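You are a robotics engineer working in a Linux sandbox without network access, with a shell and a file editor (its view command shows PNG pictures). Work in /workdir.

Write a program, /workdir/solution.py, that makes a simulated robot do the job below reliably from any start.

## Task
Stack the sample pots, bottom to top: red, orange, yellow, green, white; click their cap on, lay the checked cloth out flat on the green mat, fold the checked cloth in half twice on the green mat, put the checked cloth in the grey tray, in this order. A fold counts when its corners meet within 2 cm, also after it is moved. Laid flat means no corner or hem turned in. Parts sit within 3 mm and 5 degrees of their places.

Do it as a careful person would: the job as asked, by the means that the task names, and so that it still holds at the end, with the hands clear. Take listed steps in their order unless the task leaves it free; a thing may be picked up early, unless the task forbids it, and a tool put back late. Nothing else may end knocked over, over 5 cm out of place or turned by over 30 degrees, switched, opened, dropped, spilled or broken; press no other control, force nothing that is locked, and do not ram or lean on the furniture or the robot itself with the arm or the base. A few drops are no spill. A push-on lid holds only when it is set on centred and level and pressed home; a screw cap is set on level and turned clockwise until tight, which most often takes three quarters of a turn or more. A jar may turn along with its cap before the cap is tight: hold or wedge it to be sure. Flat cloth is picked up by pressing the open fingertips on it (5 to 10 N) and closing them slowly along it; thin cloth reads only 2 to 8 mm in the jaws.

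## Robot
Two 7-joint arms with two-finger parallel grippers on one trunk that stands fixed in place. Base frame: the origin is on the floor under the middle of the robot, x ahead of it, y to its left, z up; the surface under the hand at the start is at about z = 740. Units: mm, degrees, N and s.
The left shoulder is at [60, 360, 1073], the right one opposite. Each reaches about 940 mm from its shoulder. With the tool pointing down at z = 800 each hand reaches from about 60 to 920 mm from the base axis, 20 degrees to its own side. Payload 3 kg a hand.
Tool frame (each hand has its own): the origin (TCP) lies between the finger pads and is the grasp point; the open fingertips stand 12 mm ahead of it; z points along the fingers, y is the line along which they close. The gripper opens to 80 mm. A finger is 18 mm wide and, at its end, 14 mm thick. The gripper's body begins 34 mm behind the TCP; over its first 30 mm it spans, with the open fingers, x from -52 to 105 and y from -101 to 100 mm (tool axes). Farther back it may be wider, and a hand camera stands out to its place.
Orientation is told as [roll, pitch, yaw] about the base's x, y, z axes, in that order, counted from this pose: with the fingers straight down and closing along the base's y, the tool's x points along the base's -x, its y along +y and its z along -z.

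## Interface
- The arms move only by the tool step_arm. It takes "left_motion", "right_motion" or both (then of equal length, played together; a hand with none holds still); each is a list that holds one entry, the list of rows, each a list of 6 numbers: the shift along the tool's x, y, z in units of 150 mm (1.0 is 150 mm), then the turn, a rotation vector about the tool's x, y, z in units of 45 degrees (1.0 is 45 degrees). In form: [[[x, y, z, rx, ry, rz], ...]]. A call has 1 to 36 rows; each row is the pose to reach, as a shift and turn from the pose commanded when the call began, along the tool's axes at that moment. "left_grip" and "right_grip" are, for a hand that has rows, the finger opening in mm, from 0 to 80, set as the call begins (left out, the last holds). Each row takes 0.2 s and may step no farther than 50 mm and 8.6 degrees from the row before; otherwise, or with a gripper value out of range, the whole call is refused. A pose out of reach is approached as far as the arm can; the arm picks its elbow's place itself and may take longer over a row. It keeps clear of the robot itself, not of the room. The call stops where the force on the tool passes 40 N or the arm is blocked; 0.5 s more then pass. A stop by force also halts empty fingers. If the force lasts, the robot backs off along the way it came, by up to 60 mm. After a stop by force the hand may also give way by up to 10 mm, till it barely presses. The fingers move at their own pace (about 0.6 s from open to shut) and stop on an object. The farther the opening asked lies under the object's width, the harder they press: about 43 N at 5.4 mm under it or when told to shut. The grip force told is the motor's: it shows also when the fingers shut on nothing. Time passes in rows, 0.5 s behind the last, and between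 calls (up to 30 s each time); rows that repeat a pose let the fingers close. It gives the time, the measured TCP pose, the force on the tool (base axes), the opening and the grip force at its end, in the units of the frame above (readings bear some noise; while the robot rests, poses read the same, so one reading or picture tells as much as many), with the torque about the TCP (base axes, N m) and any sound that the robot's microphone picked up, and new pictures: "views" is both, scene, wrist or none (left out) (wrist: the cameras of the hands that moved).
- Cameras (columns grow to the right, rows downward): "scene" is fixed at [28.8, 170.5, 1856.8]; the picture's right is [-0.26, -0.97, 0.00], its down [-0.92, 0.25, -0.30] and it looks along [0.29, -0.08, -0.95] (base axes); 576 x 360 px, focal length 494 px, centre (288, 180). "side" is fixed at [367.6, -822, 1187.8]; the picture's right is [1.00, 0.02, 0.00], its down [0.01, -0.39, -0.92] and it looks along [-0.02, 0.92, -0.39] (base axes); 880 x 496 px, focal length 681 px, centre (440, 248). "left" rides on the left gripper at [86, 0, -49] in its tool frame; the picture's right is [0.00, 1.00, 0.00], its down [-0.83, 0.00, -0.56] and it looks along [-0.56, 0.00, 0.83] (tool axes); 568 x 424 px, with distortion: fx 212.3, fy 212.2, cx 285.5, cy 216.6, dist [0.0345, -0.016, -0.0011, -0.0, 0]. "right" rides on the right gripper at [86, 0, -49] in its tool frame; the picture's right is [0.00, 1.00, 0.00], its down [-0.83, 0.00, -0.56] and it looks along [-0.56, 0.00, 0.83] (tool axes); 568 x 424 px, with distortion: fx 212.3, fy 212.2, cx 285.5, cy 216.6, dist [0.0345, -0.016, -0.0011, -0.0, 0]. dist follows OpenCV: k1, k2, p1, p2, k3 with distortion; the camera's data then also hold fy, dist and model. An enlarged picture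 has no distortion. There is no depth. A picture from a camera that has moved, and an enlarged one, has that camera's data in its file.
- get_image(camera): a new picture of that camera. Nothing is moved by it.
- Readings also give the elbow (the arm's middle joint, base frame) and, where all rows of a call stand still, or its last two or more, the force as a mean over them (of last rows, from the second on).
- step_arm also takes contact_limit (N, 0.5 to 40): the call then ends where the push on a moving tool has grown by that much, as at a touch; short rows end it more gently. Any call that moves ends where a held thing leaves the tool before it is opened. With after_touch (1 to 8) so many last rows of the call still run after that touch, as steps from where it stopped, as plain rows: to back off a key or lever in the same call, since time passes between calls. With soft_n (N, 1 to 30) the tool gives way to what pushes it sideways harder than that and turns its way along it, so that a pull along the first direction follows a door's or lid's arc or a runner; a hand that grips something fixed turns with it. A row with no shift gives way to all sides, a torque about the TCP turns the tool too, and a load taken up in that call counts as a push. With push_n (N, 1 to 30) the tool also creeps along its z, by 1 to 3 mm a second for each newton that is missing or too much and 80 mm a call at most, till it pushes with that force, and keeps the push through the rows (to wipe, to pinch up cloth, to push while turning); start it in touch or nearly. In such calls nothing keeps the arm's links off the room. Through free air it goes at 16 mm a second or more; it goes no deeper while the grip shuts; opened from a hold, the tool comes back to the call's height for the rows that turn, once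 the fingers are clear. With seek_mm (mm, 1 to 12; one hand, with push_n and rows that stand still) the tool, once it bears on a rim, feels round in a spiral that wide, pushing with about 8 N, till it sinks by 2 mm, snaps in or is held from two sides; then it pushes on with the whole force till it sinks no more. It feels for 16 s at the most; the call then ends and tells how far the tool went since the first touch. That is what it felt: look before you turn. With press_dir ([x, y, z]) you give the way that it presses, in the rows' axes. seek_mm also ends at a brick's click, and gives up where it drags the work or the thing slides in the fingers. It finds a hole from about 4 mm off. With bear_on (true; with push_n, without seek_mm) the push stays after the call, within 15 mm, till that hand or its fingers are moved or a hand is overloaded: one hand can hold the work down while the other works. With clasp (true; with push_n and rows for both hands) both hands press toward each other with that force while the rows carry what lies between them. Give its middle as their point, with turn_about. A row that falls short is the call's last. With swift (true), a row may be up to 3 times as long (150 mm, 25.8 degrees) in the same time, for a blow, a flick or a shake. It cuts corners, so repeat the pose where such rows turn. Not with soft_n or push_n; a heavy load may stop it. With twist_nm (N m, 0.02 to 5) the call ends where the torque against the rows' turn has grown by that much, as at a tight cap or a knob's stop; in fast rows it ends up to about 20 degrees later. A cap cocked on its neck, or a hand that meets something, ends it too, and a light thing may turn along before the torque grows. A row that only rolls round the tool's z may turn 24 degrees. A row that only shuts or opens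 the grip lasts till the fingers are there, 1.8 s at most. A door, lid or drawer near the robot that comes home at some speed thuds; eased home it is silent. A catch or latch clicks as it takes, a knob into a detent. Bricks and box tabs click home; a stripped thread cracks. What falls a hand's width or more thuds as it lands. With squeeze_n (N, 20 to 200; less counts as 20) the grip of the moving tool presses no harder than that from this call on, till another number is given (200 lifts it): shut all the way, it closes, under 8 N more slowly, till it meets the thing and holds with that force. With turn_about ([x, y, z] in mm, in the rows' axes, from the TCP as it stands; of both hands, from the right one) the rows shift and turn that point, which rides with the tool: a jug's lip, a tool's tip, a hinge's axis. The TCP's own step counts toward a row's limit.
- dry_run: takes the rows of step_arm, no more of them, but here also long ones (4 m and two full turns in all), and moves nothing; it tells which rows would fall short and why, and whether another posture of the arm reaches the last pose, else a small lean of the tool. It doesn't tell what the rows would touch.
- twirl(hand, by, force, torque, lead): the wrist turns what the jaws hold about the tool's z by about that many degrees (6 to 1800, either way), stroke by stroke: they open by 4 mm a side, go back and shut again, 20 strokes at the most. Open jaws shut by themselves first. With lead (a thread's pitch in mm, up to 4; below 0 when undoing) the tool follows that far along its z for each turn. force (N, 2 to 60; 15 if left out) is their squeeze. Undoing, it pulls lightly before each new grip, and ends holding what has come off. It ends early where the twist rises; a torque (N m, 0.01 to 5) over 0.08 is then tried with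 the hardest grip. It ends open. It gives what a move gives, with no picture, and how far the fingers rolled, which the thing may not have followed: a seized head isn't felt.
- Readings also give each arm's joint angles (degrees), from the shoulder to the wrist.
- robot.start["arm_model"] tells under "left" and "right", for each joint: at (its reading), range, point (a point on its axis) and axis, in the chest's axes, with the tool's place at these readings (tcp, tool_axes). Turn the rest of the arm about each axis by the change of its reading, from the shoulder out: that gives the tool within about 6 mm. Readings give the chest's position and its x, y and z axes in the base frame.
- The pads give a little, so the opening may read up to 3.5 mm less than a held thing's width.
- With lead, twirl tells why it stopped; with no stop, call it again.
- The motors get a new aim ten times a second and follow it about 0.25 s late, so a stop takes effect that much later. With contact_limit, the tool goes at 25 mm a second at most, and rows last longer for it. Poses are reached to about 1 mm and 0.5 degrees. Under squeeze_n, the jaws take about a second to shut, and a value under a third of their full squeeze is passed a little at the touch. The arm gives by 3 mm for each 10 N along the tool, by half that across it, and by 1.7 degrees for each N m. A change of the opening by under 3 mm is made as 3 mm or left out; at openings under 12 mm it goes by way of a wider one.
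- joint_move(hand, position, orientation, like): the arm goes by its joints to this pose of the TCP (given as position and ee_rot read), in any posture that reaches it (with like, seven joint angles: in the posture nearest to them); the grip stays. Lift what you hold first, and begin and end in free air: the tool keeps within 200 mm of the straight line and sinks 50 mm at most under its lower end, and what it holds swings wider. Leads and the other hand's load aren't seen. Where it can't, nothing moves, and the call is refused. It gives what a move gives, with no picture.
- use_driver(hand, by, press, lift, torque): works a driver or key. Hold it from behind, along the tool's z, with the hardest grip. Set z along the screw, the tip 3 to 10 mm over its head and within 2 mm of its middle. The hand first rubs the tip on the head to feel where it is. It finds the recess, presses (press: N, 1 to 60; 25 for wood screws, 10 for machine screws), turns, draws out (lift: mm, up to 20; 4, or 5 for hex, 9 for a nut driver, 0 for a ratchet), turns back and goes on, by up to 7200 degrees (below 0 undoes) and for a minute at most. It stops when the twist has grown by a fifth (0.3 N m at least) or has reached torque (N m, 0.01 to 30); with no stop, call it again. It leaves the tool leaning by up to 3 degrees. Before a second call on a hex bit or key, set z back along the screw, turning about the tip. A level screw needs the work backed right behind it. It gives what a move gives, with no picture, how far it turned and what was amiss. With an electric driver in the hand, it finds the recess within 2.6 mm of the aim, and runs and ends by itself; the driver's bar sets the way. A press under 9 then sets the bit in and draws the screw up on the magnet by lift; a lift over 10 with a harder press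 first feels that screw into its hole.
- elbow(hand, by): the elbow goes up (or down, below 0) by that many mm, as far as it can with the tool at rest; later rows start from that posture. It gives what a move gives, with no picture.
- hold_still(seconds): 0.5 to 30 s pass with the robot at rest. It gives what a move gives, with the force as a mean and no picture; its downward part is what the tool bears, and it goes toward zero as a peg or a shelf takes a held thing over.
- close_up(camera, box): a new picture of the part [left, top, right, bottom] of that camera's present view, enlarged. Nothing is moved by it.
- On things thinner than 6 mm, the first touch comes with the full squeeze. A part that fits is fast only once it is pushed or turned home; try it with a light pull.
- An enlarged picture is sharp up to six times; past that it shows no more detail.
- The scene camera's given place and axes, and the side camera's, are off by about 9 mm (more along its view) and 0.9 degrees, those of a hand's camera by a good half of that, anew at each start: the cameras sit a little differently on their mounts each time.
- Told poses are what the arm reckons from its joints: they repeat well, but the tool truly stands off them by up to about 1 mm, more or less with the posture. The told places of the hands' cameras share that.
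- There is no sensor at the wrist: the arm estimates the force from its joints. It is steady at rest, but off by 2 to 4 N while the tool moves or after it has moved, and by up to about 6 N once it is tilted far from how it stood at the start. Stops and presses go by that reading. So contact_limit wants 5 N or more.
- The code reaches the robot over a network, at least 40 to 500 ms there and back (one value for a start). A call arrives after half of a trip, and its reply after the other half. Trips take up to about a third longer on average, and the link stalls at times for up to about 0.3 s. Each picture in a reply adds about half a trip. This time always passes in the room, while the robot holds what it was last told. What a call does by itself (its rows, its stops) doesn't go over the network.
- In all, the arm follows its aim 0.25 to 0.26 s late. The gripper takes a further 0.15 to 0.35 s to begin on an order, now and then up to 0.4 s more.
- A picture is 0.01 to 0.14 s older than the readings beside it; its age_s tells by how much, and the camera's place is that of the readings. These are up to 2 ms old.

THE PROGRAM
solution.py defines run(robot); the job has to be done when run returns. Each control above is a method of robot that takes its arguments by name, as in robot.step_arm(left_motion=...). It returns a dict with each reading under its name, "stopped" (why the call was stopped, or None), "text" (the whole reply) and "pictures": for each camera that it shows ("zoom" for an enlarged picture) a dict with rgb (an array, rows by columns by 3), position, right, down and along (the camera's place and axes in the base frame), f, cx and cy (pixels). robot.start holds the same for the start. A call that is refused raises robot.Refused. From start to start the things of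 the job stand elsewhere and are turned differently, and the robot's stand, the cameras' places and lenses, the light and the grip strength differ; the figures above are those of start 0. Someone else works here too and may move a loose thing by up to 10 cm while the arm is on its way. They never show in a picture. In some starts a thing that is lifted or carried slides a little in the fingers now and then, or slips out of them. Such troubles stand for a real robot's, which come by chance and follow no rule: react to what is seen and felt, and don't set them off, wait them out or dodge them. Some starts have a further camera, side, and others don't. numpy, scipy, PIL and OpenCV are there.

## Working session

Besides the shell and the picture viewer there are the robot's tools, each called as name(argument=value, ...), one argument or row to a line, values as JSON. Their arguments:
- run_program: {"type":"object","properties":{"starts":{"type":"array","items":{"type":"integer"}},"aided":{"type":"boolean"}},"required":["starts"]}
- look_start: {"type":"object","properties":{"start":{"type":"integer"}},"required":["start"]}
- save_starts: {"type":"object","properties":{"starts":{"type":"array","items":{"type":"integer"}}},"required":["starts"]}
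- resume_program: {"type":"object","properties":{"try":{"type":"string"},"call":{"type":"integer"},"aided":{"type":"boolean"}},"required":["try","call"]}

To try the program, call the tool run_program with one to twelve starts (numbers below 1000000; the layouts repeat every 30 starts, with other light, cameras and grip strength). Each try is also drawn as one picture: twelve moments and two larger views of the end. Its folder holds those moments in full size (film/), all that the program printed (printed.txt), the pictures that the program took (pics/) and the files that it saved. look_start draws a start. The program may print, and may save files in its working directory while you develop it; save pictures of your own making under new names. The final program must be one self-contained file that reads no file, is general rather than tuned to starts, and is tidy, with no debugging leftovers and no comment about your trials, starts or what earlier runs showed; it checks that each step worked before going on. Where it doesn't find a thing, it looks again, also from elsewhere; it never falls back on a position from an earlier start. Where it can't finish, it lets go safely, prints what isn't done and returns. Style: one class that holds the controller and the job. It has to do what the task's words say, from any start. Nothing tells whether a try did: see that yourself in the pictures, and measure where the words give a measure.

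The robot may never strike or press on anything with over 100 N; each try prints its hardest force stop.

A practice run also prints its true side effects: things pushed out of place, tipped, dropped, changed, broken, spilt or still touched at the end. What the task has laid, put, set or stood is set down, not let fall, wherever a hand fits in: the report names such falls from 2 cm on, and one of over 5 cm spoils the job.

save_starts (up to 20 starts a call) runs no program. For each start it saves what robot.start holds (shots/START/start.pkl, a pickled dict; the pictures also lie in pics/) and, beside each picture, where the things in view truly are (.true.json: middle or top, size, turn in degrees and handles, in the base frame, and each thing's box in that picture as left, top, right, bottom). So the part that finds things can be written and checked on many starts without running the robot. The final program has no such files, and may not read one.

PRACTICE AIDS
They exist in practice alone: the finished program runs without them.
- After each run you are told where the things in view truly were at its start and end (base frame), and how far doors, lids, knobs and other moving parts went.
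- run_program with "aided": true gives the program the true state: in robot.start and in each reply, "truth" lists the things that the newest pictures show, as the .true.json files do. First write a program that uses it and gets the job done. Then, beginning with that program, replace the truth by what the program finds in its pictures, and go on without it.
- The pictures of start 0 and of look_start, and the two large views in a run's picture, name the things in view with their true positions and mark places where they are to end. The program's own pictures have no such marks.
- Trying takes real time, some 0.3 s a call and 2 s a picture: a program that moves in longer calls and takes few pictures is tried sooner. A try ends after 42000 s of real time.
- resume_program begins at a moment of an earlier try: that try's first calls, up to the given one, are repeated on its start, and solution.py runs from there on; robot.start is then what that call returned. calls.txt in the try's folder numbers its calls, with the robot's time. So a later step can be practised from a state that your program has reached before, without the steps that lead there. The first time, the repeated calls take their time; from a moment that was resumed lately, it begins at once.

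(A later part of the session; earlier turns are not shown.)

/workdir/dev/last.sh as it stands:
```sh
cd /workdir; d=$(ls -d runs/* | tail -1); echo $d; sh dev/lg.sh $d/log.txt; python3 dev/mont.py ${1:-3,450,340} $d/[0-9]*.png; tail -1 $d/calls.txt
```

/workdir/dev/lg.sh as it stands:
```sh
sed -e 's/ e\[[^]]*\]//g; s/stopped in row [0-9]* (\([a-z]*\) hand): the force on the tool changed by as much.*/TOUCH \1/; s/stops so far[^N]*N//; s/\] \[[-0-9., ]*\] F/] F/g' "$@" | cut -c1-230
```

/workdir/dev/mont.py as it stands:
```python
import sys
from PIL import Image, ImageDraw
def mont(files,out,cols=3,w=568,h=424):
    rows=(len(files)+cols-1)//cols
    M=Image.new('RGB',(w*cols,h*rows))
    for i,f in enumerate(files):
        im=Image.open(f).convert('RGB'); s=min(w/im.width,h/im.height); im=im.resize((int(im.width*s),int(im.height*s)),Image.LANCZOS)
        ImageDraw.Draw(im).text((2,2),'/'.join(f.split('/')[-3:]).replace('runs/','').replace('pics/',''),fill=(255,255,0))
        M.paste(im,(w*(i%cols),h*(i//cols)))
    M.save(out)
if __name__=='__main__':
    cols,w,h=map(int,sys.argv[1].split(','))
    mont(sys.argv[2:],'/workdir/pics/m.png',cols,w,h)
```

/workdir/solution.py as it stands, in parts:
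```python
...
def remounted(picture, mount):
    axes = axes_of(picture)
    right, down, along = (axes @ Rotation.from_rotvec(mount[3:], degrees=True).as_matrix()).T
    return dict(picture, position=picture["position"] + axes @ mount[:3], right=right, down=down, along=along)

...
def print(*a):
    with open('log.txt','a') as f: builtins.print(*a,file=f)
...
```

```bash
cd /workdir && sh dev/last.sh 3,440,250 | grep -E 'cloth [a-z]|pat|reach'
```

```text
pat 419.5 r [346.6, 143.7, 757.8] F[-0.8, -2.1, 4.7] o0.0 g30.0 
   cloth pressed [[342, 130, 743], [336, 132, 741], [339, 133, 746], [340, 132, 744]] 0.26 761.0 [7. 6. 2. 3.]
   cloth after [[341, 129, 744], [336, 131, 741], [340, 134, 757], [339, 133, 745]] 0.26 761.0 [ 6. 17. 12.  5.]
pat 429.5 r [346.1, 144.1, 757.9] F[0.2, -0.6, 6.3] o0.0 g30.5 
   cloth pressed [[342, 130, 743], [336, 132, 741], [338, 134, 746], [339, 133, 744]] 0.26 761.0 [7. 6. 2. 4.]
   cloth after [[342, 129, 744], [336, 131, 741], [340, 134, 757], [340, 133, 745]] 0.26 761.0 [ 7. 17. 12.  5.]
pat 447.7 r [348.3, 161.8, 758.0] F[-0.8, -2.0, 4.4] o0.0 g30.3 
   cloth pressed [[342, 129, 743], [337, 131, 741], [339, 135, 754], [340, 133, 744]] 0.26 761.0 [ 6. 14. 10.  5.]
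   cloth after [[342, 129, 744], [337, 130, 741], [340, 134, 758], [340, 132, 745]] 0.26 761.0 [ 6. 18. 13.  4.]
pat 459.9 r [367.2, 145.0, 757.9] F[-0.8, -0.8, 4.5] o0.0 g30.8 
   cloth pressed [[342, 129, 744], [337, 131, 741], [339, 134, 750], [340, 132, 744]] 0.26 761.0 [ 6. 10.  6.  4.]
   cloth after [[342, 129, 744], [337, 131, 741], [340, 134, 757], [340, 133, 745]] 0.26 761.0 [ 6. 17. 12.  5.]
   cloth later [[342, 129, 744], [337, 131, 741], [340, 134, 757], [340, 133, 745]] 0.26 761.0 [ 6. 17. 12.  5.]
```

View /workdir/pics/m.png

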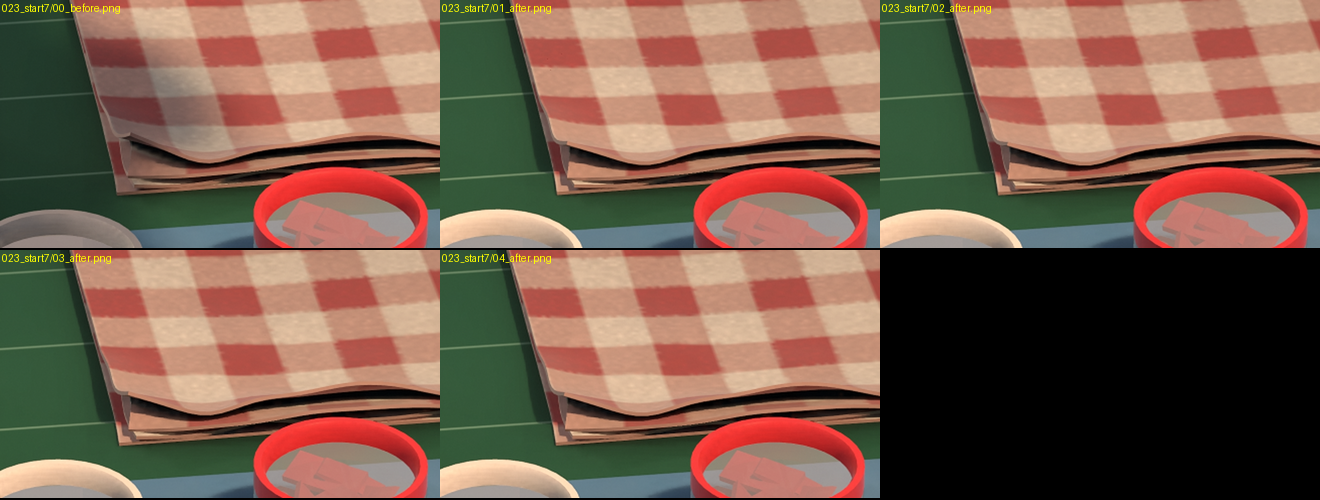

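```bash
mkdir -p /workdir/src && cd /workdir/src && cat > a_head.py <<'E'
"""Stacks and caps the sample pots, then spreads the checked cloth, folds it twice and puts it in the tray.

Everything is found with the hand cameras, whose mounts are first calibrated on the grid of the mat.
Lengths are in mm, angles in degrees, and places in the base frame.
"""
import cv2
import numpy as np
from scipy import ndimage, optimize
from scipy.spatial.transform import Rotation

HANDS = ("left", "right")
SIDE = {"left": 1, "right": -1}
X, Y, Z = np.eye(3)
SHOULDER = {hand: 60 * X + 360 * SIDE[hand] * Y for hand in HANDS}
FINGER_LINE = 0.24      # the fingers hide what lies lower than this in a hand picture (tangent of the angle)

TABLE = 740.0
MAT = np.array([440.0, 570.0])
MAT_GRID = 50.0
TRAY = np.array([230.0, 260.0])
TRAY_RIM, TRAY_FLOOR = 30.0, 4.0

POTS = ("red", "orange", "yellow", "green", "white")
POT_RADIUS, POT_HEIGHT, POT_PITCH, CAP_HEIGHT = 26.0, 40.0, 34.0, 17.0

LONG, SHORT = 412.0, 354.0


class Setback(Exception):
    """A step did not work, but may be tried again."""


class GiveUp(Exception):
    """The job cannot be finished."""


# Geometry

def at(point, height):
    return np.array([point[0], point[1], height], float)


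def unit(vector):
    return vector / np.linalg.norm(vector)


def heading(angle):
    return np.cos(np.radians(angle)) * X + np.sin(np.radians(angle)) * Y


def bearing(vector):
    return np.degrees(np.arctan2(vector[1], vector[0]))


def nearest_turn(angle, wanted, period):
    return wanted + (angle - wanted + period / 2) % period - period / 2


def turn(rotation_vector):
    return Rotation.from_rotvec(rotation_vector, degrees=True).as_matrix()


def turn_between(first, second):
    return Rotation.from_matrix(first.T @ second).as_rotvec(degrees=True)


def tool(yaw=0.0, pitch=0.0, roll=0.0):
    """The tool's axes; a positive pitch leans the hand so that its camera rises."""
    return Rotation.from_euler("xyz", [roll, pitch, yaw], degrees=True).as_matrix() @ np.diag([-1.0, 1.0, -1.0])


def pointed(axes, towards, angle):
    """These axes, leaned so that the fingers point a little towards a level direction."""
    return turn(np.cross(-Z, towards) * angle) @ axes


def tcp_over(point, axes):
    """Where the TCP is when the lowest edges of the fingertips are at this point."""
    return point - 12 * axes[:, 2] + 9 * axes[:, 0] * np.clip(10 * axes[2, 0], -1, 1)


E
cat > b_cam.py <<'E'
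# Pictures

def axes_of(picture):
    return np.array([picture["right"], picture["down"], picture["along"]], float).T


def lens_of(picture):
    matrix = np.array([[picture["f"], 0, picture["cx"] - 0.5],
                       [0, picture.get("fy", picture["f"]), picture["cy"] - 0.5],
                       [0, 0, 1.0]])
    return matrix, np.asarray(picture.get("dist", np.zeros(5)), float)


def remounted(picture, mount):
    """The picture with its camera shifted and turned by the six numbers of a mount's error."""
    axes = axes_of(picture)
    right, down, along = (axes @ turn(mount[3:])).T
    return dict(picture, position=picture["position"] + axes @ mount[:3], right=right, down=down, along=along)


def project(picture, points):
    """The pixels of these points, and which of them are in free view."""
    local = (np.asarray(points, float) - picture["position"]) @ axes_of(picture)
    depth = np.maximum(local[..., 2], 1.0)
    x, y = local[..., 0] / depth, local[..., 1] / depth
    matrix, (k1, k2, p1, p2, k3) = lens_of(picture)
    r2 = np.minimum(x * x + y * y, 3.0)
    radial = 1 + r2 * (k1 + r2 * (k2 + r2 * k3))
    u = matrix[0, 0] * (x * radial + 2 * p1 * x * y + p2 * (r2 + 2 * x * x)) + matrix[0, 2]
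    v = matrix[1, 1] * (y * radial + 2 * p2 * x * y + p1 * (r2 + 2 * y * y)) + matrix[1, 2]
    rows, cols = picture["rgb"].shape[:2]
    seen = (local[..., 2] > 1) & (u >= 0) & (u <= cols - 1) & (v >= 0) & (v <= rows - 1) & (y < FINGER_LINE)
    return np.stack([u, v], -1), seen


def colours_at(picture, points):
    """The colours that the picture shows at a two-dimensional array of points, and which are in free view."""
    pixels, seen = project(picture, points)
    return cv2.remap(picture["rgb"], pixels.astype(np.float32), None, cv2.INTER_LINEAR,
                     borderMode=cv2.BORDER_REPLICATE), seen


def local_rays(picture, pixels):
    flat = cv2.undistortPoints(np.asarray(pixels, float).reshape(-1, 1, 2), *lens_of(picture))[:, 0]
    return np.c_[flat, np.ones(len(flat))]


def on_plane(picture, rays, height):
    ways = rays @ axes_of(picture).T
    return (picture["position"] + ways * ((height - picture["position"][2]) / np.minimum(ways[:, 2:], -1e-3)))[:, :2]


def level_grid(middle, reach, cell=1.0):
    """Points on a level plane round a middle; rows run along x and columns along y."""
    x, y = np.meshgrid(*(np.arange(-r, r + cell / 2, cell) for r in reach), indexing="ij")
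    return middle + x[..., None] * X + y[..., None] * Y


def tints(rgb, blur=1.0):
    """How red and how blue each pixel is against its green, whatever its brightness."""
    light = np.log(cv2.GaussianBlur(rgb.astype(np.float32), (0, 0), blur) + 6)
    return light[..., 0] - light[..., 1], light[..., 2] - light[..., 1]


def disc(radius):
    return cv2.getStructuringElement(cv2.MORPH_ELLIPSE, (2 * radius + 1,) * 2)


def peak(values):
    return np.unravel_index(np.argmax(values), values.shape)


# The mat

def mat_coloured(rgb):
    red, blue = tints(rgb, 2.0)
    return (red < -0.08) & (blue < -0.03)


def find_mat(picture):
    """The middle of the green rectangle that has no green round it, or None."""
    cell = 4
    grid = level_grid(at((520, 200), TABLE), (400, 700), cell)
    rgb, seen = colours_at(picture, grid)
    green = (mat_coloured(rgb) & seen).astype(np.float32)
    inner, exact, outer = (cv2.boxFilter(green, -1, tuple(int(n) | 1 for n in (MAT[::-1] + grow) / cell),
                                         normalize=False, borderType=cv2.BORDER_CONSTANT) for grow in (-48, 0, 48))
    contrast = (2 * exact - inner - outer) * cell ** 2 / (48 * MAT.sum())
    return grid[peak(contrast)] if contrast.max() > 0.45 else None


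def grid_lines(picture, mat):
    """Rays to points on the thin pale lines of the mat, and the base axis that each line runs across."""
    grey = np.log(picture["rgb"].astype(np.float32).sum(2) + 20)
    d = {order: ndimage.gaussian_filter(grey, 1.3, order=order) for order in ((0, 1), (1, 0), (0, 2), (2, 0), (1, 1))}
    angle = 0.5 * np.arctan2(-2 * d[1, 1], d[2, 0] - d[0, 2])
    nx, ny = np.cos(angle), np.sin(angle)
    curve = d[0, 2] * nx * nx + 2 * d[1, 1] * nx * ny + d[2, 0] * ny * ny
    shift = -(d[0, 1] * nx + d[1, 0] * ny) / np.minimum(curve, -1e-6)
    inside = cv2.erode(mat_coloured(picture["rgb"]).astype(np.uint8), disc(4)) > 0
    v, u = np.nonzero(inside & (curve < -0.022) & (np.abs(shift) < 0.55))
    if not len(v):
        return np.zeros((0, 3)), np.zeros(0, int)
    normals = np.c_[nx[v, u], ny[v, u]]
    pixels = np.c_[u, v] + normals * shift[v, u][:, None]
    rays = local_rays(picture, pixels)
    places = on_plane(picture, rays, TABLE)
    ways = np.abs(on_plane(picture, local_rays(picture, pixels + normals[:, ::-1] * [1, -1]), TABLE) - places)
    steep = np.linalg.norm(places - picture["position"][:2], axis=1) < 1.3 * (picture["position"][2] - TABLE)
    on_mat = (np.abs(places - mat[:2]) < MAT / 2 - 15).all(1)
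    good = np.nonzero(on_mat & steep & (ways.min(1) < 0.2 * ways.max(1)))[0]
    good = good[::max(1, len(good) // 500)]
    return rays[good], ways[good].argmin(1)


def fit_mounts(views, mat):
    """The mount errors that bring the grid lines of all (hand, picture) views together, and the worst misfit."""
    lines = [(HANDS.index(hand), picture, *grid_lines(picture, mat)) for hand, picture in views]
    if min(len(rays) for _, _, rays, _ in lines) < 60:
        return None, np.inf

    def misfits(values):
        pitch = MAT_GRID + values[15]
        for index, picture, rays, across in lines:
            places = on_plane(remounted(picture, values[6 * index:6 * index + 6]), rays, TABLE + values[16])
            places = (places - mat[:2]) @ turn(values[14] * Z)[:2, :2] - values[12:14]
            yield (places[np.arange(len(across)), across] + pitch / 2) % pitch - pitch / 2

    def residuals(values):
        return np.concatenate([*misfits(values), values[:12] * np.tile([0.1, 0.1, 0.1, 1, 1, 1], 2)])

    values = np.zeros(17)
    phases = np.exp(2j * np.pi * residuals(values)[:-12] / MAT_GRID)
    across = np.concatenate([line[3] for line in lines])
    values[12:14] = [np.angle(phases[across == axis].sum()) * MAT_GRID / (2 * np.pi) for axis in (0, 1)]
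    for scale in (5, 0.7):
        values = optimize.least_squares(residuals, values, loss="cauchy", f_scale=scale).x
    return dict(zip(HANDS, values[:12].reshape(2, 6))), max(np.median(np.abs(m)) for m in misfits(values))


E
cat > e_core.py <<'E'
class Job:
    """The controller of both arms and the job that it does."""

    def __init__(self, robot):
        self.robot = robot
        self.state = robot.start
        self.aim = {hand: self.pose(hand) for hand in HANDS}
        self.mount = {hand: np.zeros(6) for hand in HANDS}
        self.mat = None

    # Moving

    def pose(self, hand):
        roll, pitch, yaw = self.state[hand + "_ee_rot"]
        return np.array(self.state[hand + "_position"], float), tool(yaw, pitch, roll)

    def place(self, hand):
        return self.pose(hand)[0]

    def opening(self, hand):
        return self.state[hand + "_opening"]

    def rows_through(self, ways, step):
        """Evenly spaced poses that take each hand through its waypoints, all hands in step."""
        rows = {hand: [self.aim[hand]] for hand in ways}
        for goals in zip(*ways.values()):
            legs = {hand: (*rows[hand][-1], point - rows[hand][-1][0], turn_between(rows[hand][-1][1], axes))
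                    for hand, (point, axes) in zip(ways, goals)}
            count = max(max(np.linalg.norm(shift) / step, np.linalg.norm(spin) / 8) for _, _, shift, spin in legs.values())
            shares = np.linspace(0, 1, max(1, int(np.ceil(count))) + 1)[1:]
            for hand, (point, axes, shift, spin) in legs.items():
                rows[hand] += [(point + share * shift, axes @ turn(share * spin)) for share in shares]
        return {hand: poses[1:] for hand, poses in rows.items()}

    def move(self, ways, step=40.0, grip=None, rest=0, pressing=False, **options):
        """Takes hands to a (point, axes) pose or through a list of them; returns why it stopped early, or None."""
        ways = {hand: way if isinstance(way, list) else [way] for hand, way in ways.items()}
        rows = self.rows_through({hand: way + way[-1:] * rest for hand, way in ways.items()}, step)
        if grip is not None:
            options.update({hand + "_grip": float(grip) for hand in ways})
        for first in range(0, len(next(iter(rows.values()))), 36):
            for hand in ways:
                origin, frame = self.aim[hand]
                part = rows[hand][first:first + 36]
                options[hand + "_motion"] = [[[*map(float, (point - origin) @ frame / 150),
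                                               *map(float, turn_between(frame, axes) / 45)] for point, axes in part]]
                self.aim[hand] = part[-1]
            self.state = self.robot.step_arm(**options)
            for hand in ways:
                (point, axes), (aimed_point, aimed_axes) = self.pose(hand), self.aim[hand]
                astray = np.linalg.norm(point - aimed_point) > 2 or np.linalg.norm(turn_between(axes, aimed_axes)) > 1
                if self.state["stopped"] or (astray and not pressing):
                    self.aim[hand] = point, axes
            if self.state["stopped"]:
                break
        return self.state["stopped"]

    def travel(self, ways, **options):
        """A move that nothing should stop."""
        stopped = self.move(ways, **options)
        if stopped:
            raise Setback(stopped)

    def shifted(self, hand, shift):
        return self.aim[hand][0] + shift, self.aim[hand][1]

    def raised(self, hand, height):
        return self.shifted(hand, Z * max(0.0, height - self.aim[hand][0][2]))

    def set_grip(self, hands, opening, **options):
        return self.move({hand: self.aim[hand] for hand in hands}, grip=opening, **options)

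    # Looking

    def picture(self, hand, box=None):
        reply = self.robot.close_up(camera=hand, box=box) if box else self.robot.get_image(camera=hand)
        return remounted(next(iter(reply["pictures"].values())), self.mount[hand])

    def get_bearings(self):
        """Finds the mat and calibrates both hand cameras on its grid."""
        aside = at((500, -330), 1080), tool()
        for y in (300, 450, 150):
            self.travel({"left": (at((580, y), 1130), tool(0, 24)), "right": aside}, grip=80)
            self.mat = find_mat(self.picture("left"))
            if self.mat is not None:
                break
        else:
            raise GiveUp("the green mat was not found")
        stations = {"left": [(120, 0, 260, tool(0, 30)), (80, 60, 160, tool(70)), (80, 0, 160, tool()),
                             (80, -30, 160, tool(-90))],
                    "right": [(-20, -220, 240, tool(40, 25)), (-50, -200, 160, tool(120)),
                              (-20, -200, 160, tool(-30))]}
        for shift in (0 * X, 30 * X + 20 * Z):
            views = []
            for hand, poses in stations.items():
                for *offset, axes in poses:
                    self.travel({hand: (self.mat + offset + shift, axes)})
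                    views.append((hand, self.picture(hand)))
                self.park(hand)
            mounts, misfit = fit_mounts(views, self.mat)
            if misfit < 0.8:
                self.mount = mounts
                return
        raise GiveUp("the hand cameras could not be calibrated")

    def park(self, *hands):
        spots = {"left": at((500, self.mat[1] + 250), 1050), "right": at((480, self.mat[1] - 480), 1050)}
        self.travel({hand: [self.raised(hand, 880), (spots[hand], tool())] for hand in hands})

E
cd /workdir && cat > dev/dbg.py <<'E'

# ---- development only
import builtins, pickle, time, re, traceback, sys
np.set_printoptions(precision=1,suppress=True,linewidth=200)
def log(*a):
    with open('log.txt','a') as f: builtins.print(*a,file=f)
class Spy:
    def __init__(s,r):
        s.r=r; s.start=r.start; s.Refused=r.Refused; s.truth={}; s.n=0; s.t=0; s.note(r.start)
    def note(s,o):
        for t in o.get('truth') or []: s.truth[t['name']+('_top' if 'top' in t else '')]=t
    def cloth(s):
        t=s.truth.get('checked cloth')
        return f"{np.array(t['own_corners']).astype(int).tolist()} {t['lies_open']}" if t else ''
    def __getattr__(s,name):
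        def f(**k):
            o=getattr(s.r,name)(**k); s.n+=1; s.note(o)
            fr=sys._getframe(1); names=[]
            while fr and len(names)<2:
                if fr.f_code.co_name not in('move','travel','set_grip','<dictcomp>','<listcomp>','w'): names.append(fr.f_code.co_name)
                fr=fr.f_back
            if 'left_position' in o and name!='dry_run':
                s.t=o['time_s']
                hs=[h for h in HANDS if h+'_motion' in k or k.get('hand')==h]
                ex=[l for l in o['text'].split('\n') if not l.startswith(('left_','right_','time_s','chest','left joints','right joints'))]
                ex=re.sub(r'the force on the tool changed by as much.*|; the commanded pose is now the measured one|\(the readings are from after the stop\)|approached as far as the arm can|stops so far[^N]*N','',' '.join(ex))
                log(f"#{s.n} {o['time_s']} {'<'.join(names)}",*[f"{h[0]}{np.array(o[h+'_position'])} {np.array(o[h+'_ee_rot'])} F{o[h+'_force'][2]} o{o[h+'_opening']} j3={o[h+'_joint angles'][2]:.0f}" for h in hs],ex)
            return o
        return f
def keep(job,name,obj):
    pickle.dump((obj,dict(job.robot.truth),job.mat,{h:job.pose(h) for h in HANDS}),open(f'{job.robot.n:03d}_{name}.pkl','wb'))
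E
cat src/a_head.py src/b_cam.py src/e_core.py dev/dbg.py - > solution.py <<'E'
def run(robot):
    j=Job(Spy(robot)); j.get_bearings(); T=j.robot.truth; h='right'
    log('mat',j.mat,T['green mat_top']['top'],j.mount)
    j.travel({h:(at((480,j.mat[1]-420),1040),tool(0,28))}); keep(j,'survey',j.picture(h)); keep(j,'surveyz',j.picture(h,[130,20,440,250]))
    for n in ['white sample pot','green sample pot','black pot cap',['red','white','orange','green','yellow'][int(robot.start['left_position'][0]*10)%5]+' sample pot']:
        p=at(T[n]['centre'],T[n]['foot_top_z'][1])
        j.travel({h:(p+[50,0,70],tool())}); keep(j,'near'+n.split()[0],j.picture(h,[175,60,395,225]))
    j.travel({h:[(p+[0,0,40],tool()),(p-10*Z,tool())]},grip=66,step=25); j.set_grip([h],0,squeeze_n=40,rest=3)
    j.travel({h:j.shifted(h,55*Z)}); keep(j,'hand',j.picture(h,[165,240,405,420]))
E
```

```text
(no output)
```

run_program(
  starts=[2,4,9,10,11,17],
  aided=true,
)

```text
start 2: the program ran to its end; ended at 47 s after 33 calls; force stops 0; side effects: sample pot yellow is still touched; picture: runs/024_start2/film.png
truly, at the start (base frame, mm): red sample pot middle [412.0, -65.0, 760.0], turned -89.0 degrees; orange sample pot middle [296.0, -201.0, 760.0], turned 169.0 degrees; yellow sample pot middle [384.0, -217.0, 760.0], turned -98.0 degrees; green sample pot middle [394.0, -142.0, 760.0], turned -94.0 degrees; white sample pot middle [321.0, -20.0, 760.0], turned 100.0 degrees; black pot cap middle [318.0, -118.0, 748.0], turned -10.0 degrees; checked cloth middle [439.0, 298.0, 764.0], its own corners [[417.0, 273.0, 741.0], [472.0, 198.0, 742.0], [375.0, 268.0, 753.0], [394.0, 464.0, 742.0]], 16% lying open; green mat top [498.0, 295.0, 740.0], turned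 -90.0 degrees; grey tray top [573.0, -145.0, 744.0], turned -90.0 degrees; grey tray middle [573.0, -145.0, 755.0], turned -90.0 degrees
truly, at the end (base frame, mm): red sample pot middle [412.0, -65.0, 760.0], turned -89.0 degrees; orange sample pot middle [296.0, -201.0, 760.0], turned 169.0 degrees; yellow sample pot middle [384.0, -217.0, 815.0], turned -99.0 degrees; green sample pot middle [394.0, -139.0, 760.0], turned -94.0 degrees; white sample pot middle [321.0, -20.0, 760.0], turned 100.0 degrees; black pot cap middle [318.0, -118.0, 748.0], turned -10.0 degrees; checked cloth middle [439.0, 298.0, 764.0], its own corners [[417.0, 273.0, 741.0], [472.0, 198.0, 742.0], [375.0, 268.0, 753.0], [394.0, 464.0, 742.0]], 16% lying open; green mat top [498.0, 295.0, 740.0], turned -90.0 degrees; grey tray top [573.0, -145.0, 744.0], turned -90.0 degrees; grey tray middle [573.0, -145.0, 755.0], turned -90.0 degrees; yellow t-shirt middle [391.0, 745.0, 770.0], its own corners (two of the hem, then the upper outer ends) [[314.0, 766.0, 742.0], [380.0, 716.0, 744.0], [379.0, 659.0, 741.0], [336.0, 834.0, 741.0]], the middle of its top edge [490.0, 720.0, 749.0], 17% lying open

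start 4: the program ran to its end; ended at 44 s after 33 calls; force stops 0; side effects: sample pot white is still touched; picture: runs/024_start4/film.png
truly, at the start (base frame, mm): red sample pot middle [393.0, -17.0, 760.0], turned -90.0 degrees; orange sample pot middle [301.0, -220.0, 760.0], turned -89.0 degrees; yellow sample pot middle [399.0, -243.0, 760.0], turned -93.0 degrees; green sample pot middle [400.0, -159.0, 760.0], turned -92.0 degrees; white sample pot middle [317.0, -58.0, 760.0], turned -88.0 degrees; black pot cap middle [308.0, -146.0, 748.0], turned -6.0 degrees; checked cloth middle [466.0, 302.0, 764.0], its own corners [[439.0, 266.0, 741.0], [498.0, 190.0, 741.0], [420.0, 298.0, 790.0], [443.0, 476.0, 741.0]], 18% lying open; green mat top [498.0, 295.0, 740.0], turned -90.0 degrees; grey tray top [573.0, -145.0, 744.0], turned -90.0 degrees; grey tray middle [573.0, -145.0, 755.0], turned -90.0 degrees
truly, at the end (base frame, mm): red sample pot middle [393.0, -17.0, 760.0], turned -90.0 degrees; orange sample pot middle [301.0, -220.0, 760.0], turned -89.0 degrees; yellow sample pot middle [399.0, -243.0, 760.0], turned -93.0 degrees; green sample pot middle [400.0, -159.0, 760.0], turned -92.0 degrees; white sample pot middle [316.0, -58.0, 815.0], turned -88.0 degrees; black pot cap middle [308.0, -146.0, 748.0], turned -6.0 degrees; checked cloth middle [466.0, 302.0, 764.0], its own corners [[439.0, 266.0, 741.0], [498.0, 190.0, 741.0], [420.0, 298.0, 790.0], [443.0, 476.0, 741.0]], 18% lying open; green mat top [498.0, 295.0, 740.0], turned -90.0 degrees; grey tray top [573.0, -145.0, 744.0], turned -90.0 degrees; grey tray middle [573.0, -145.0, 755.0], turned -90.0 degrees; yellow t-shirt middle [391.0, 745.0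, 770.0], its own corners (two of the hem, then the upper outer ends) [[314.0, 766.0, 742.0], [380.0, 716.0, 744.0], [379.0, 659.0, 741.0], [336.0, 834.0, 741.0]], the middle of its top edge [490.0, 720.0, 749.0], 17% lying open

start 9: the program crashed; ended at 37 s after 18 calls; force stops 0; side effects: none; picture: runs/024_start9/film.png
truly, at the start (base frame, mm): red sample pot middle [386.0, 20.0, 760.0], turned -73.0 degrees; orange sample pot middle [315.0, -199.0, 760.0], turned 72.0 degrees; yellow sample pot middle [406.0, -162.0, 760.0], turned -93.0 degrees; green sample pot middle [413.0, -77.0, 760.0], turned -88.0 degrees; white sample pot middle [262.0, 60.0, 760.0], turned 131.0 degrees; black pot cap middle [288.0, -67.0, 748.0], turned -142.0 degrees; checked cloth middle [490.0, 308.0, 764.0], its own corners [[453.0, 265.0, 741.0], [519.0, 190.0, 741.0], [453.0, 317.0, 784.0], [506.0, 480.0, 741.0]], 19% lying open; grey tray top [573.0, -95.0, 744.0], turned -90.0 degrees; grey tray middle [573.0, -95.0, 755.0], turned -90.0 degrees
truly, at the end (base frame, mm): red sample pot middle [386.0, 20.0, 760.0], turned -73.0 degrees; orange sample pot middle [315.0, -199.0, 760.0], turned 72.0 degrees; yellow sample pot middle [406.0, -162.0, 760.0], turned -93.0 degrees; green sample pot middle [413.0, -77.0, 760.0], turned -88.0 degrees; white sample pot middle [262.0, 60.0, 760.0], turned 131.0 degrees; black pot cap middle [288.0, -67.0, 748.0], turned -142.0 degrees; checked cloth middle [490.0, 308.0, 764.0], its own corners [[453.0, 265.0, 741.0], [519.0, 190.0, 741.0], [453.0, 317.0, 784.0], [506.0, 480.0, 741.0]], 19% lying open; grey tray top [573.0, -95.0, 744.0], turned -90.0 degrees; grey tray middle [573.0, -95.0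, 755.0], turned -90.0 degrees; yellow t-shirt middle [391.0, 795.0, 770.0], its own corners (two of the hem, then the upper outer ends) [[314.0, 816.0, 742.0], [380.0, 766.0, 744.0], [379.0, 709.0, 741.0], [336.0, 884.0, 741.0]], the middle of its top edge [490.0, 770.0, 749.0], 17% lying open
Traceback (most recent call last):
  File "solution.py", line 364, in run
    log('mat',j.mat,T['green mat_top']['top'],j.mount)
                    ~^^^^^^^^^^^^^^^^^
KeyError: 'green mat_top'

start 10: the program ran to its end; ended at 46 s after 33 calls; force stops 0; side effects: sample pot red is still touched; picture: runs/024_start10/film.png
truly, at the start (base frame, mm): red sample pot middle [381.0, -111.0, 760.0], turned 122.0 degrees; orange sample pot middle [314.0, -329.0, 760.0], turned 170.0 degrees; yellow sample pot middle [397.0, -328.0, 760.0], turned -89.0 degrees; green sample pot middle [403.0, -243.0, 760.0], turned 41.0 degrees; white sample pot middle [288.0, -123.0, 760.0], turned 13.0 degrees; black pot cap middle [271.0, -242.0, 748.0], turned -64.0 degrees; checked cloth middle [443.0, 205.0, 763.0], its own corners [[420.0, 169.0, 741.0], [469.0, 107.0, 746.0], [404.0, 223.0, 764.0], [417.0, 388.0, 743.0]], 19% lying open; green mat top [498.0, 195.0, 740.0], turned -90.0 degrees; grey tray top [573.0, -245.0, 744.0], turned -90.0 degrees; grey tray middle [573.0, -245.0, 755.0], turned -90.0 degrees
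truly, at the end (base frame, mm): red sample pot middle [381.0, -110.0, 815.0], turned 122.0 degrees; orange sample pot middle [314.0, -329.0, 760.0], turned 170.0 degrees; yellow sample pot middle [397.0, -328.0, 760.0], turned -89.0 degrees; green sample pot middle [403.0, -243.0, 760.0], turned 41.0 degrees; white sample pot middle [288.0, -123.0, 760.0], turned 13.0 degrees; black pot cap middle [271.0, -242.0, 748.0], turned -64.0 degrees; checked cloth middle [443.0, 205.0, 763.0], its own corners [[420.0, 169.0, 741.0], [469.0, 107.0, 746.0], [404.0, 223.0, 764.0], [417.0, 388.0, 743.0]], 19% lying open; green mat top [498.0, 195.0, 740.0], turned -90.0 degrees; grey tray top [573.0, -245.0, 744.0], turned -90.0 degrees; grey tray middle [573.0, -245.0, 755.0], turned -90.0 degrees; yellow t-shirt middle [392.0, 644.0, 770.0], its own corners (two of the hem, then the upper outer ends) [[314.0, 665.0, 742.0], [380.0, 616.0, 744.0], [379.0, 559.0, 741.0], [337.0, 734.0, 741.0]], the middle of its top edge [490.0, 620.0, 749.0], 17% lying open

start 11: the program crashed; ended at 48 s after 32 calls; force stops 0; side effects: none; picture: runs/024_start11/film.png
truly, at the start (base frame, mm): red sample pot middle [389.0, 85.0, 760.0], turned 9.0 degrees; orange sample pot middle [332.0, -127.0, 760.0], turned 19.0 degrees; yellow sample pot middle [414.0, -115.0, 760.0], turned 77.0 degrees; green sample pot middle [395.0, -20.0, 760.0], turned -93.0 degrees; white sample pot middle [312.0, 87.0, 760.0], turned -88.0 degrees; black pot cap middle [297.0, 5.0, 748.0], turned 179.0 degrees; checked cloth middle [515.0, 342.0, 766.0], its own corners [[478.0, 311.0, 741.0], [527.0, 231.0, 744.0], [480.0, 369.0, 741.0], [505.0, 519.0, 741.0]], 18% lying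 open; green mat top [498.0, 395.0, 740.0], turned -90.0 degrees; grey tray top [573.0, -45.0, 744.0], turned -90.0 degrees; grey tray middle [573.0, -45.0, 755.0], turned -90.0 degrees
truly, at the end (base frame, mm): red sample pot middle [389.0, 85.0, 760.0], turned 9.0 degrees; orange sample pot middle [332.0, -127.0, 760.0], turned 19.0 degrees; yellow sample pot middle [412.0, -121.0, 760.0], turned 80.0 degrees; green sample pot middle [395.0, -20.0, 760.0], turned -93.0 degrees; white sample pot middle [312.0, 87.0, 760.0], turned -88.0 degrees; black pot cap middle [297.0, 5.0, 748.0], turned 179.0 degrees; checked cloth middle [515.0, 342.0, 766.0], its own corners [[478.0, 311.0, 741.0], [527.0, 231.0, 744.0], [480.0, 369.0, 741.0], [505.0, 519.0, 741.0]], 18% lying open; green mat top [498.0, 395.0, 740.0], turned -90.0 degrees; grey tray top [573.0, -45.0, 744.0], turned -90.0 degrees; grey tray middle [573.0, -45.0, 755.0], turned -90.0 degrees; yellow t-shirt middle [392.0, 844.0, 770.0], its own corners (two of the hem, then the upper outer ends) [[314.0, 865.0, 742.0], [381.0, 816.0, 744.0], [380.0, 759.0, 741.0], [337.0, 934.0, 741.0]], the middle of its top edge [490.0, 820.0, 749.0], 17% lying open
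Traceback (most recent call last):
  File "solution.py", line 370, in run
    j.travel({h:j.shifted(h,55*Z)}); keep(j,'hand',j.picture(h,[165,240,405,420]))
    ~~~~~~~~^^^^^^^^^^^^^^^^^^^^^^^
  File "solution.py", line 283, in travel
    raise Setback(stopped)
<run_path>.Setback: stopped in row 2 (right hand): the held thing left the tool; the commanded pose is now the measured one

start 17: the program ran to its end; ended at 48 s after 33 calls; force stops 0; side effects: sample pot orange is still touched; picture: runs/024_start17/film.png
truly, at the start (base frame, mm): red sample pot middle [358.0, 24.0, 760.0], turned 55.0 degrees; orange sample pot middle [312.0, -261.0, 760.0], turned -86.0 degrees; yellow sample pot middle [401.0, -260.0, 760.0], turned 1.0 degrees; green sample pot middle [390.0, -76.0, 760.0], turned 138.0 degrees; white sample pot middle [299.0, -64.0, 760.0], turned 115.0 degrees; black pot cap middle [351.0, -175.0, 748.0], turned 33.0 degrees; checked cloth middle [454.0, 191.0, 763.0], its own corners [[422.0, 160.0, 741.0], [488.0, 89.0, 752.0], [403.0, 173.0, 741.0], [408.0, 360.0, 741.0]], 18% lying open; green mat top [498.0, 245.0, 740.0], turned -90.0 degrees; grey tray top [573.0, -195.0, 744.0], turned -90.0 degrees; grey tray middle [573.0, -195.0, 755.0], turned -90.0 degrees
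truly, at the end (base frame, mm): red sample pot middle [358.0, 24.0, 760.0], turned 55.0 degrees; orange sample pot middle [311.0, -260.0, 815.0], turned -86.0 degrees; yellow sample pot middle [401.0, -260.0, 760.0], turned 1.0 degrees; green sample pot middle [390.0, -76.0, 760.0], turned 138.0 degrees; white sample pot middle [299.0, -64.0, 760.0], turned 115.0 degrees; black pot cap middle [351.0, -175.0, 748.0], turned 33.0 degrees; checked cloth middle [454.0, 191.0, 763.0], its own corners [[422.0, 160.0, 741.0], [488.0, 89.0, 752.0], [403.0, 173.0, 741.0], [408.0, 360.0, 741.0]], 18% lying open; green mat top [498.0, 245.0, 740.0], turned -90.0 degrees; grey tray top [573.0, -195.0, 744.0], turned -90.0 degrees; grey tray middle [573.0, -195.0, 755.0], turned -90.0 degrees; yellow t-shirt middle [392.0, 694.0, 770.0], its own corners (two of the hem, then the upper outer ends) [[314.0, 715.0, 742.0], [380.0, 666.0, 744.0], [379.0, 609.0, 741.0], [337.0, 784.0, 741.0]], the middle of its top edge [490.0, 670.0, 749.0], 17% lying open
```

```bash
cd /workdir && grep -hE '^mat|stop|reach' runs/024_*/log.txt | cut -c1-250; python3 - <<'E'
import pickle,glob,cv2,numpy as np
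rows=[]
for d in sorted(glob.glob('runs/024_*')):
    ims=[cv2.resize(pickle.load(open(f,'rb'))[0]['rgb'],(266,198),interpolation=cv2.INTER_AREA) for f in sorted(glob.glob(d+'/*.pkl')) if 'surveyz' not in f]
    rows.append(np.hstack(ims))
cv2.imwrite('pics/m.png',np.vstack(rows)[...,::-1])
E
```

```text
mat [492. 196. 740.] [498.0, 195.0, 740.0] {'left': array([ 2.2,  5.2,  3.9, -0. , -0.4,  0.3]), 'right': array([-0.4,  1. , -1.1, -0.1, -0.4,  0.1])}
mat [500. 400. 740.] [498.0, 395.0, 740.0] {'left': array([-4.3,  2.1,  8.4,  0.6,  0. , -0.7]), 'right': array([-1.8,  0.8, -8.2, -0.4,  0. , -0.1])}
#32 48.2 run<<module> r[ 415.2 -116.   825.4] [ 0.1 -0.3  0.1] F1.0 o16.2 j3=-12 stopped in row 2 (right hand): the held thing left the tool
mat [500. 244. 740.] [498.0, 245.0, 740.0] {'left': array([-1.6, -4.9,  1.1, -0.2,  0.1, -0.1]), 'right': array([ 1.2, -2.8, -2.7, -0.5, -0.2, -0.5])}
mat [500. 296. 740.] [498.0, 295.0, 740.0] {'left': array([ 0. , -4. ,  6.2, -0.1,  0.2, -0.5]), 'right': array([ 0.7, -0.6,  1.3, -0.4, -0.2,  0.6])}
mat [500. 296. 740.] [498.0, 295.0, 740.0] {'left': array([ 2.9, -2.8, -4.9, -0.3, -0.2,  0.3]), 'right': array([ 2.8,  4.9, 12.5, -0.1, -0.1, -0.5])}Traceback (most recent call last):
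  File "<stdin>", line 5, in <module>
    return _nx.concatenate(arrs, 1, dtype=dtype, casting=casting)
           ~~~~~~~~~~~~~~~^^^^^^^^^^^^^^^^^^^^^^^^^^^^^^^^^^^^^^^
ValueError: need at least one array to concatenate
```

View /workdir/pics/m.png

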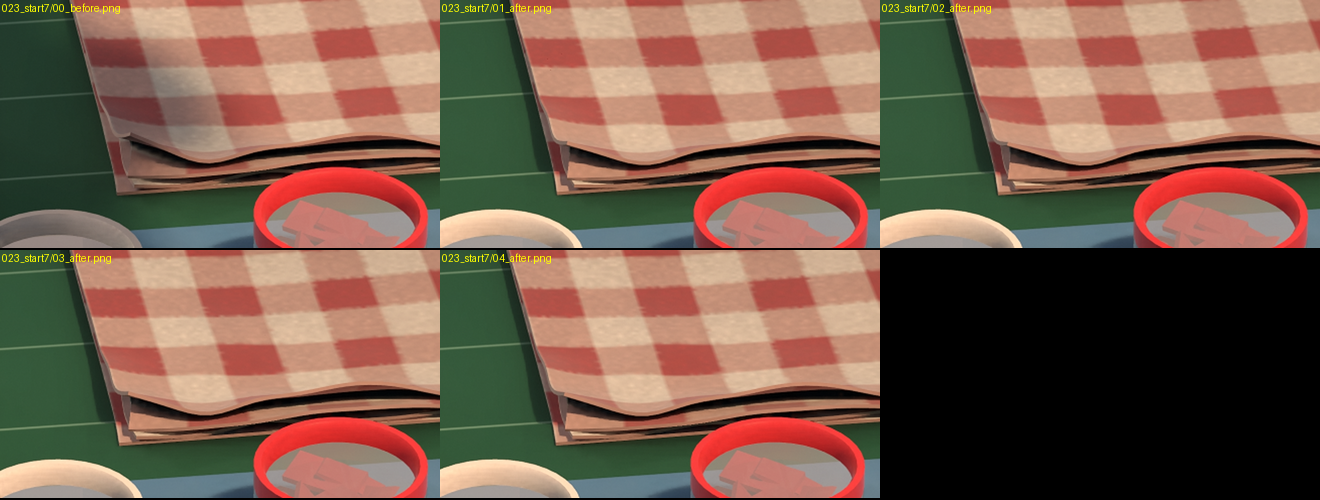

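```bash
cd /workdir && python3 - <<'E'
import pickle,glob,cv2,numpy as np
rows=[]
for d in sorted(glob.glob('runs/024_*')):
    ims=[cv2.resize(pickle.load(open(f,'rb'))[0]['rgb'],(266,198),interpolation=cv2.INTER_AREA) for f in sorted(glob.glob(d+'/*.pkl')) if 'survey.' not in f]
    if ims: rows.append(np.hstack(ims+[ims[0]*0]*(6-len(ims))))
cv2.imwrite('pics/m.png',np.vstack(rows)[...,::-1])
E
```

```text
(no output)
```

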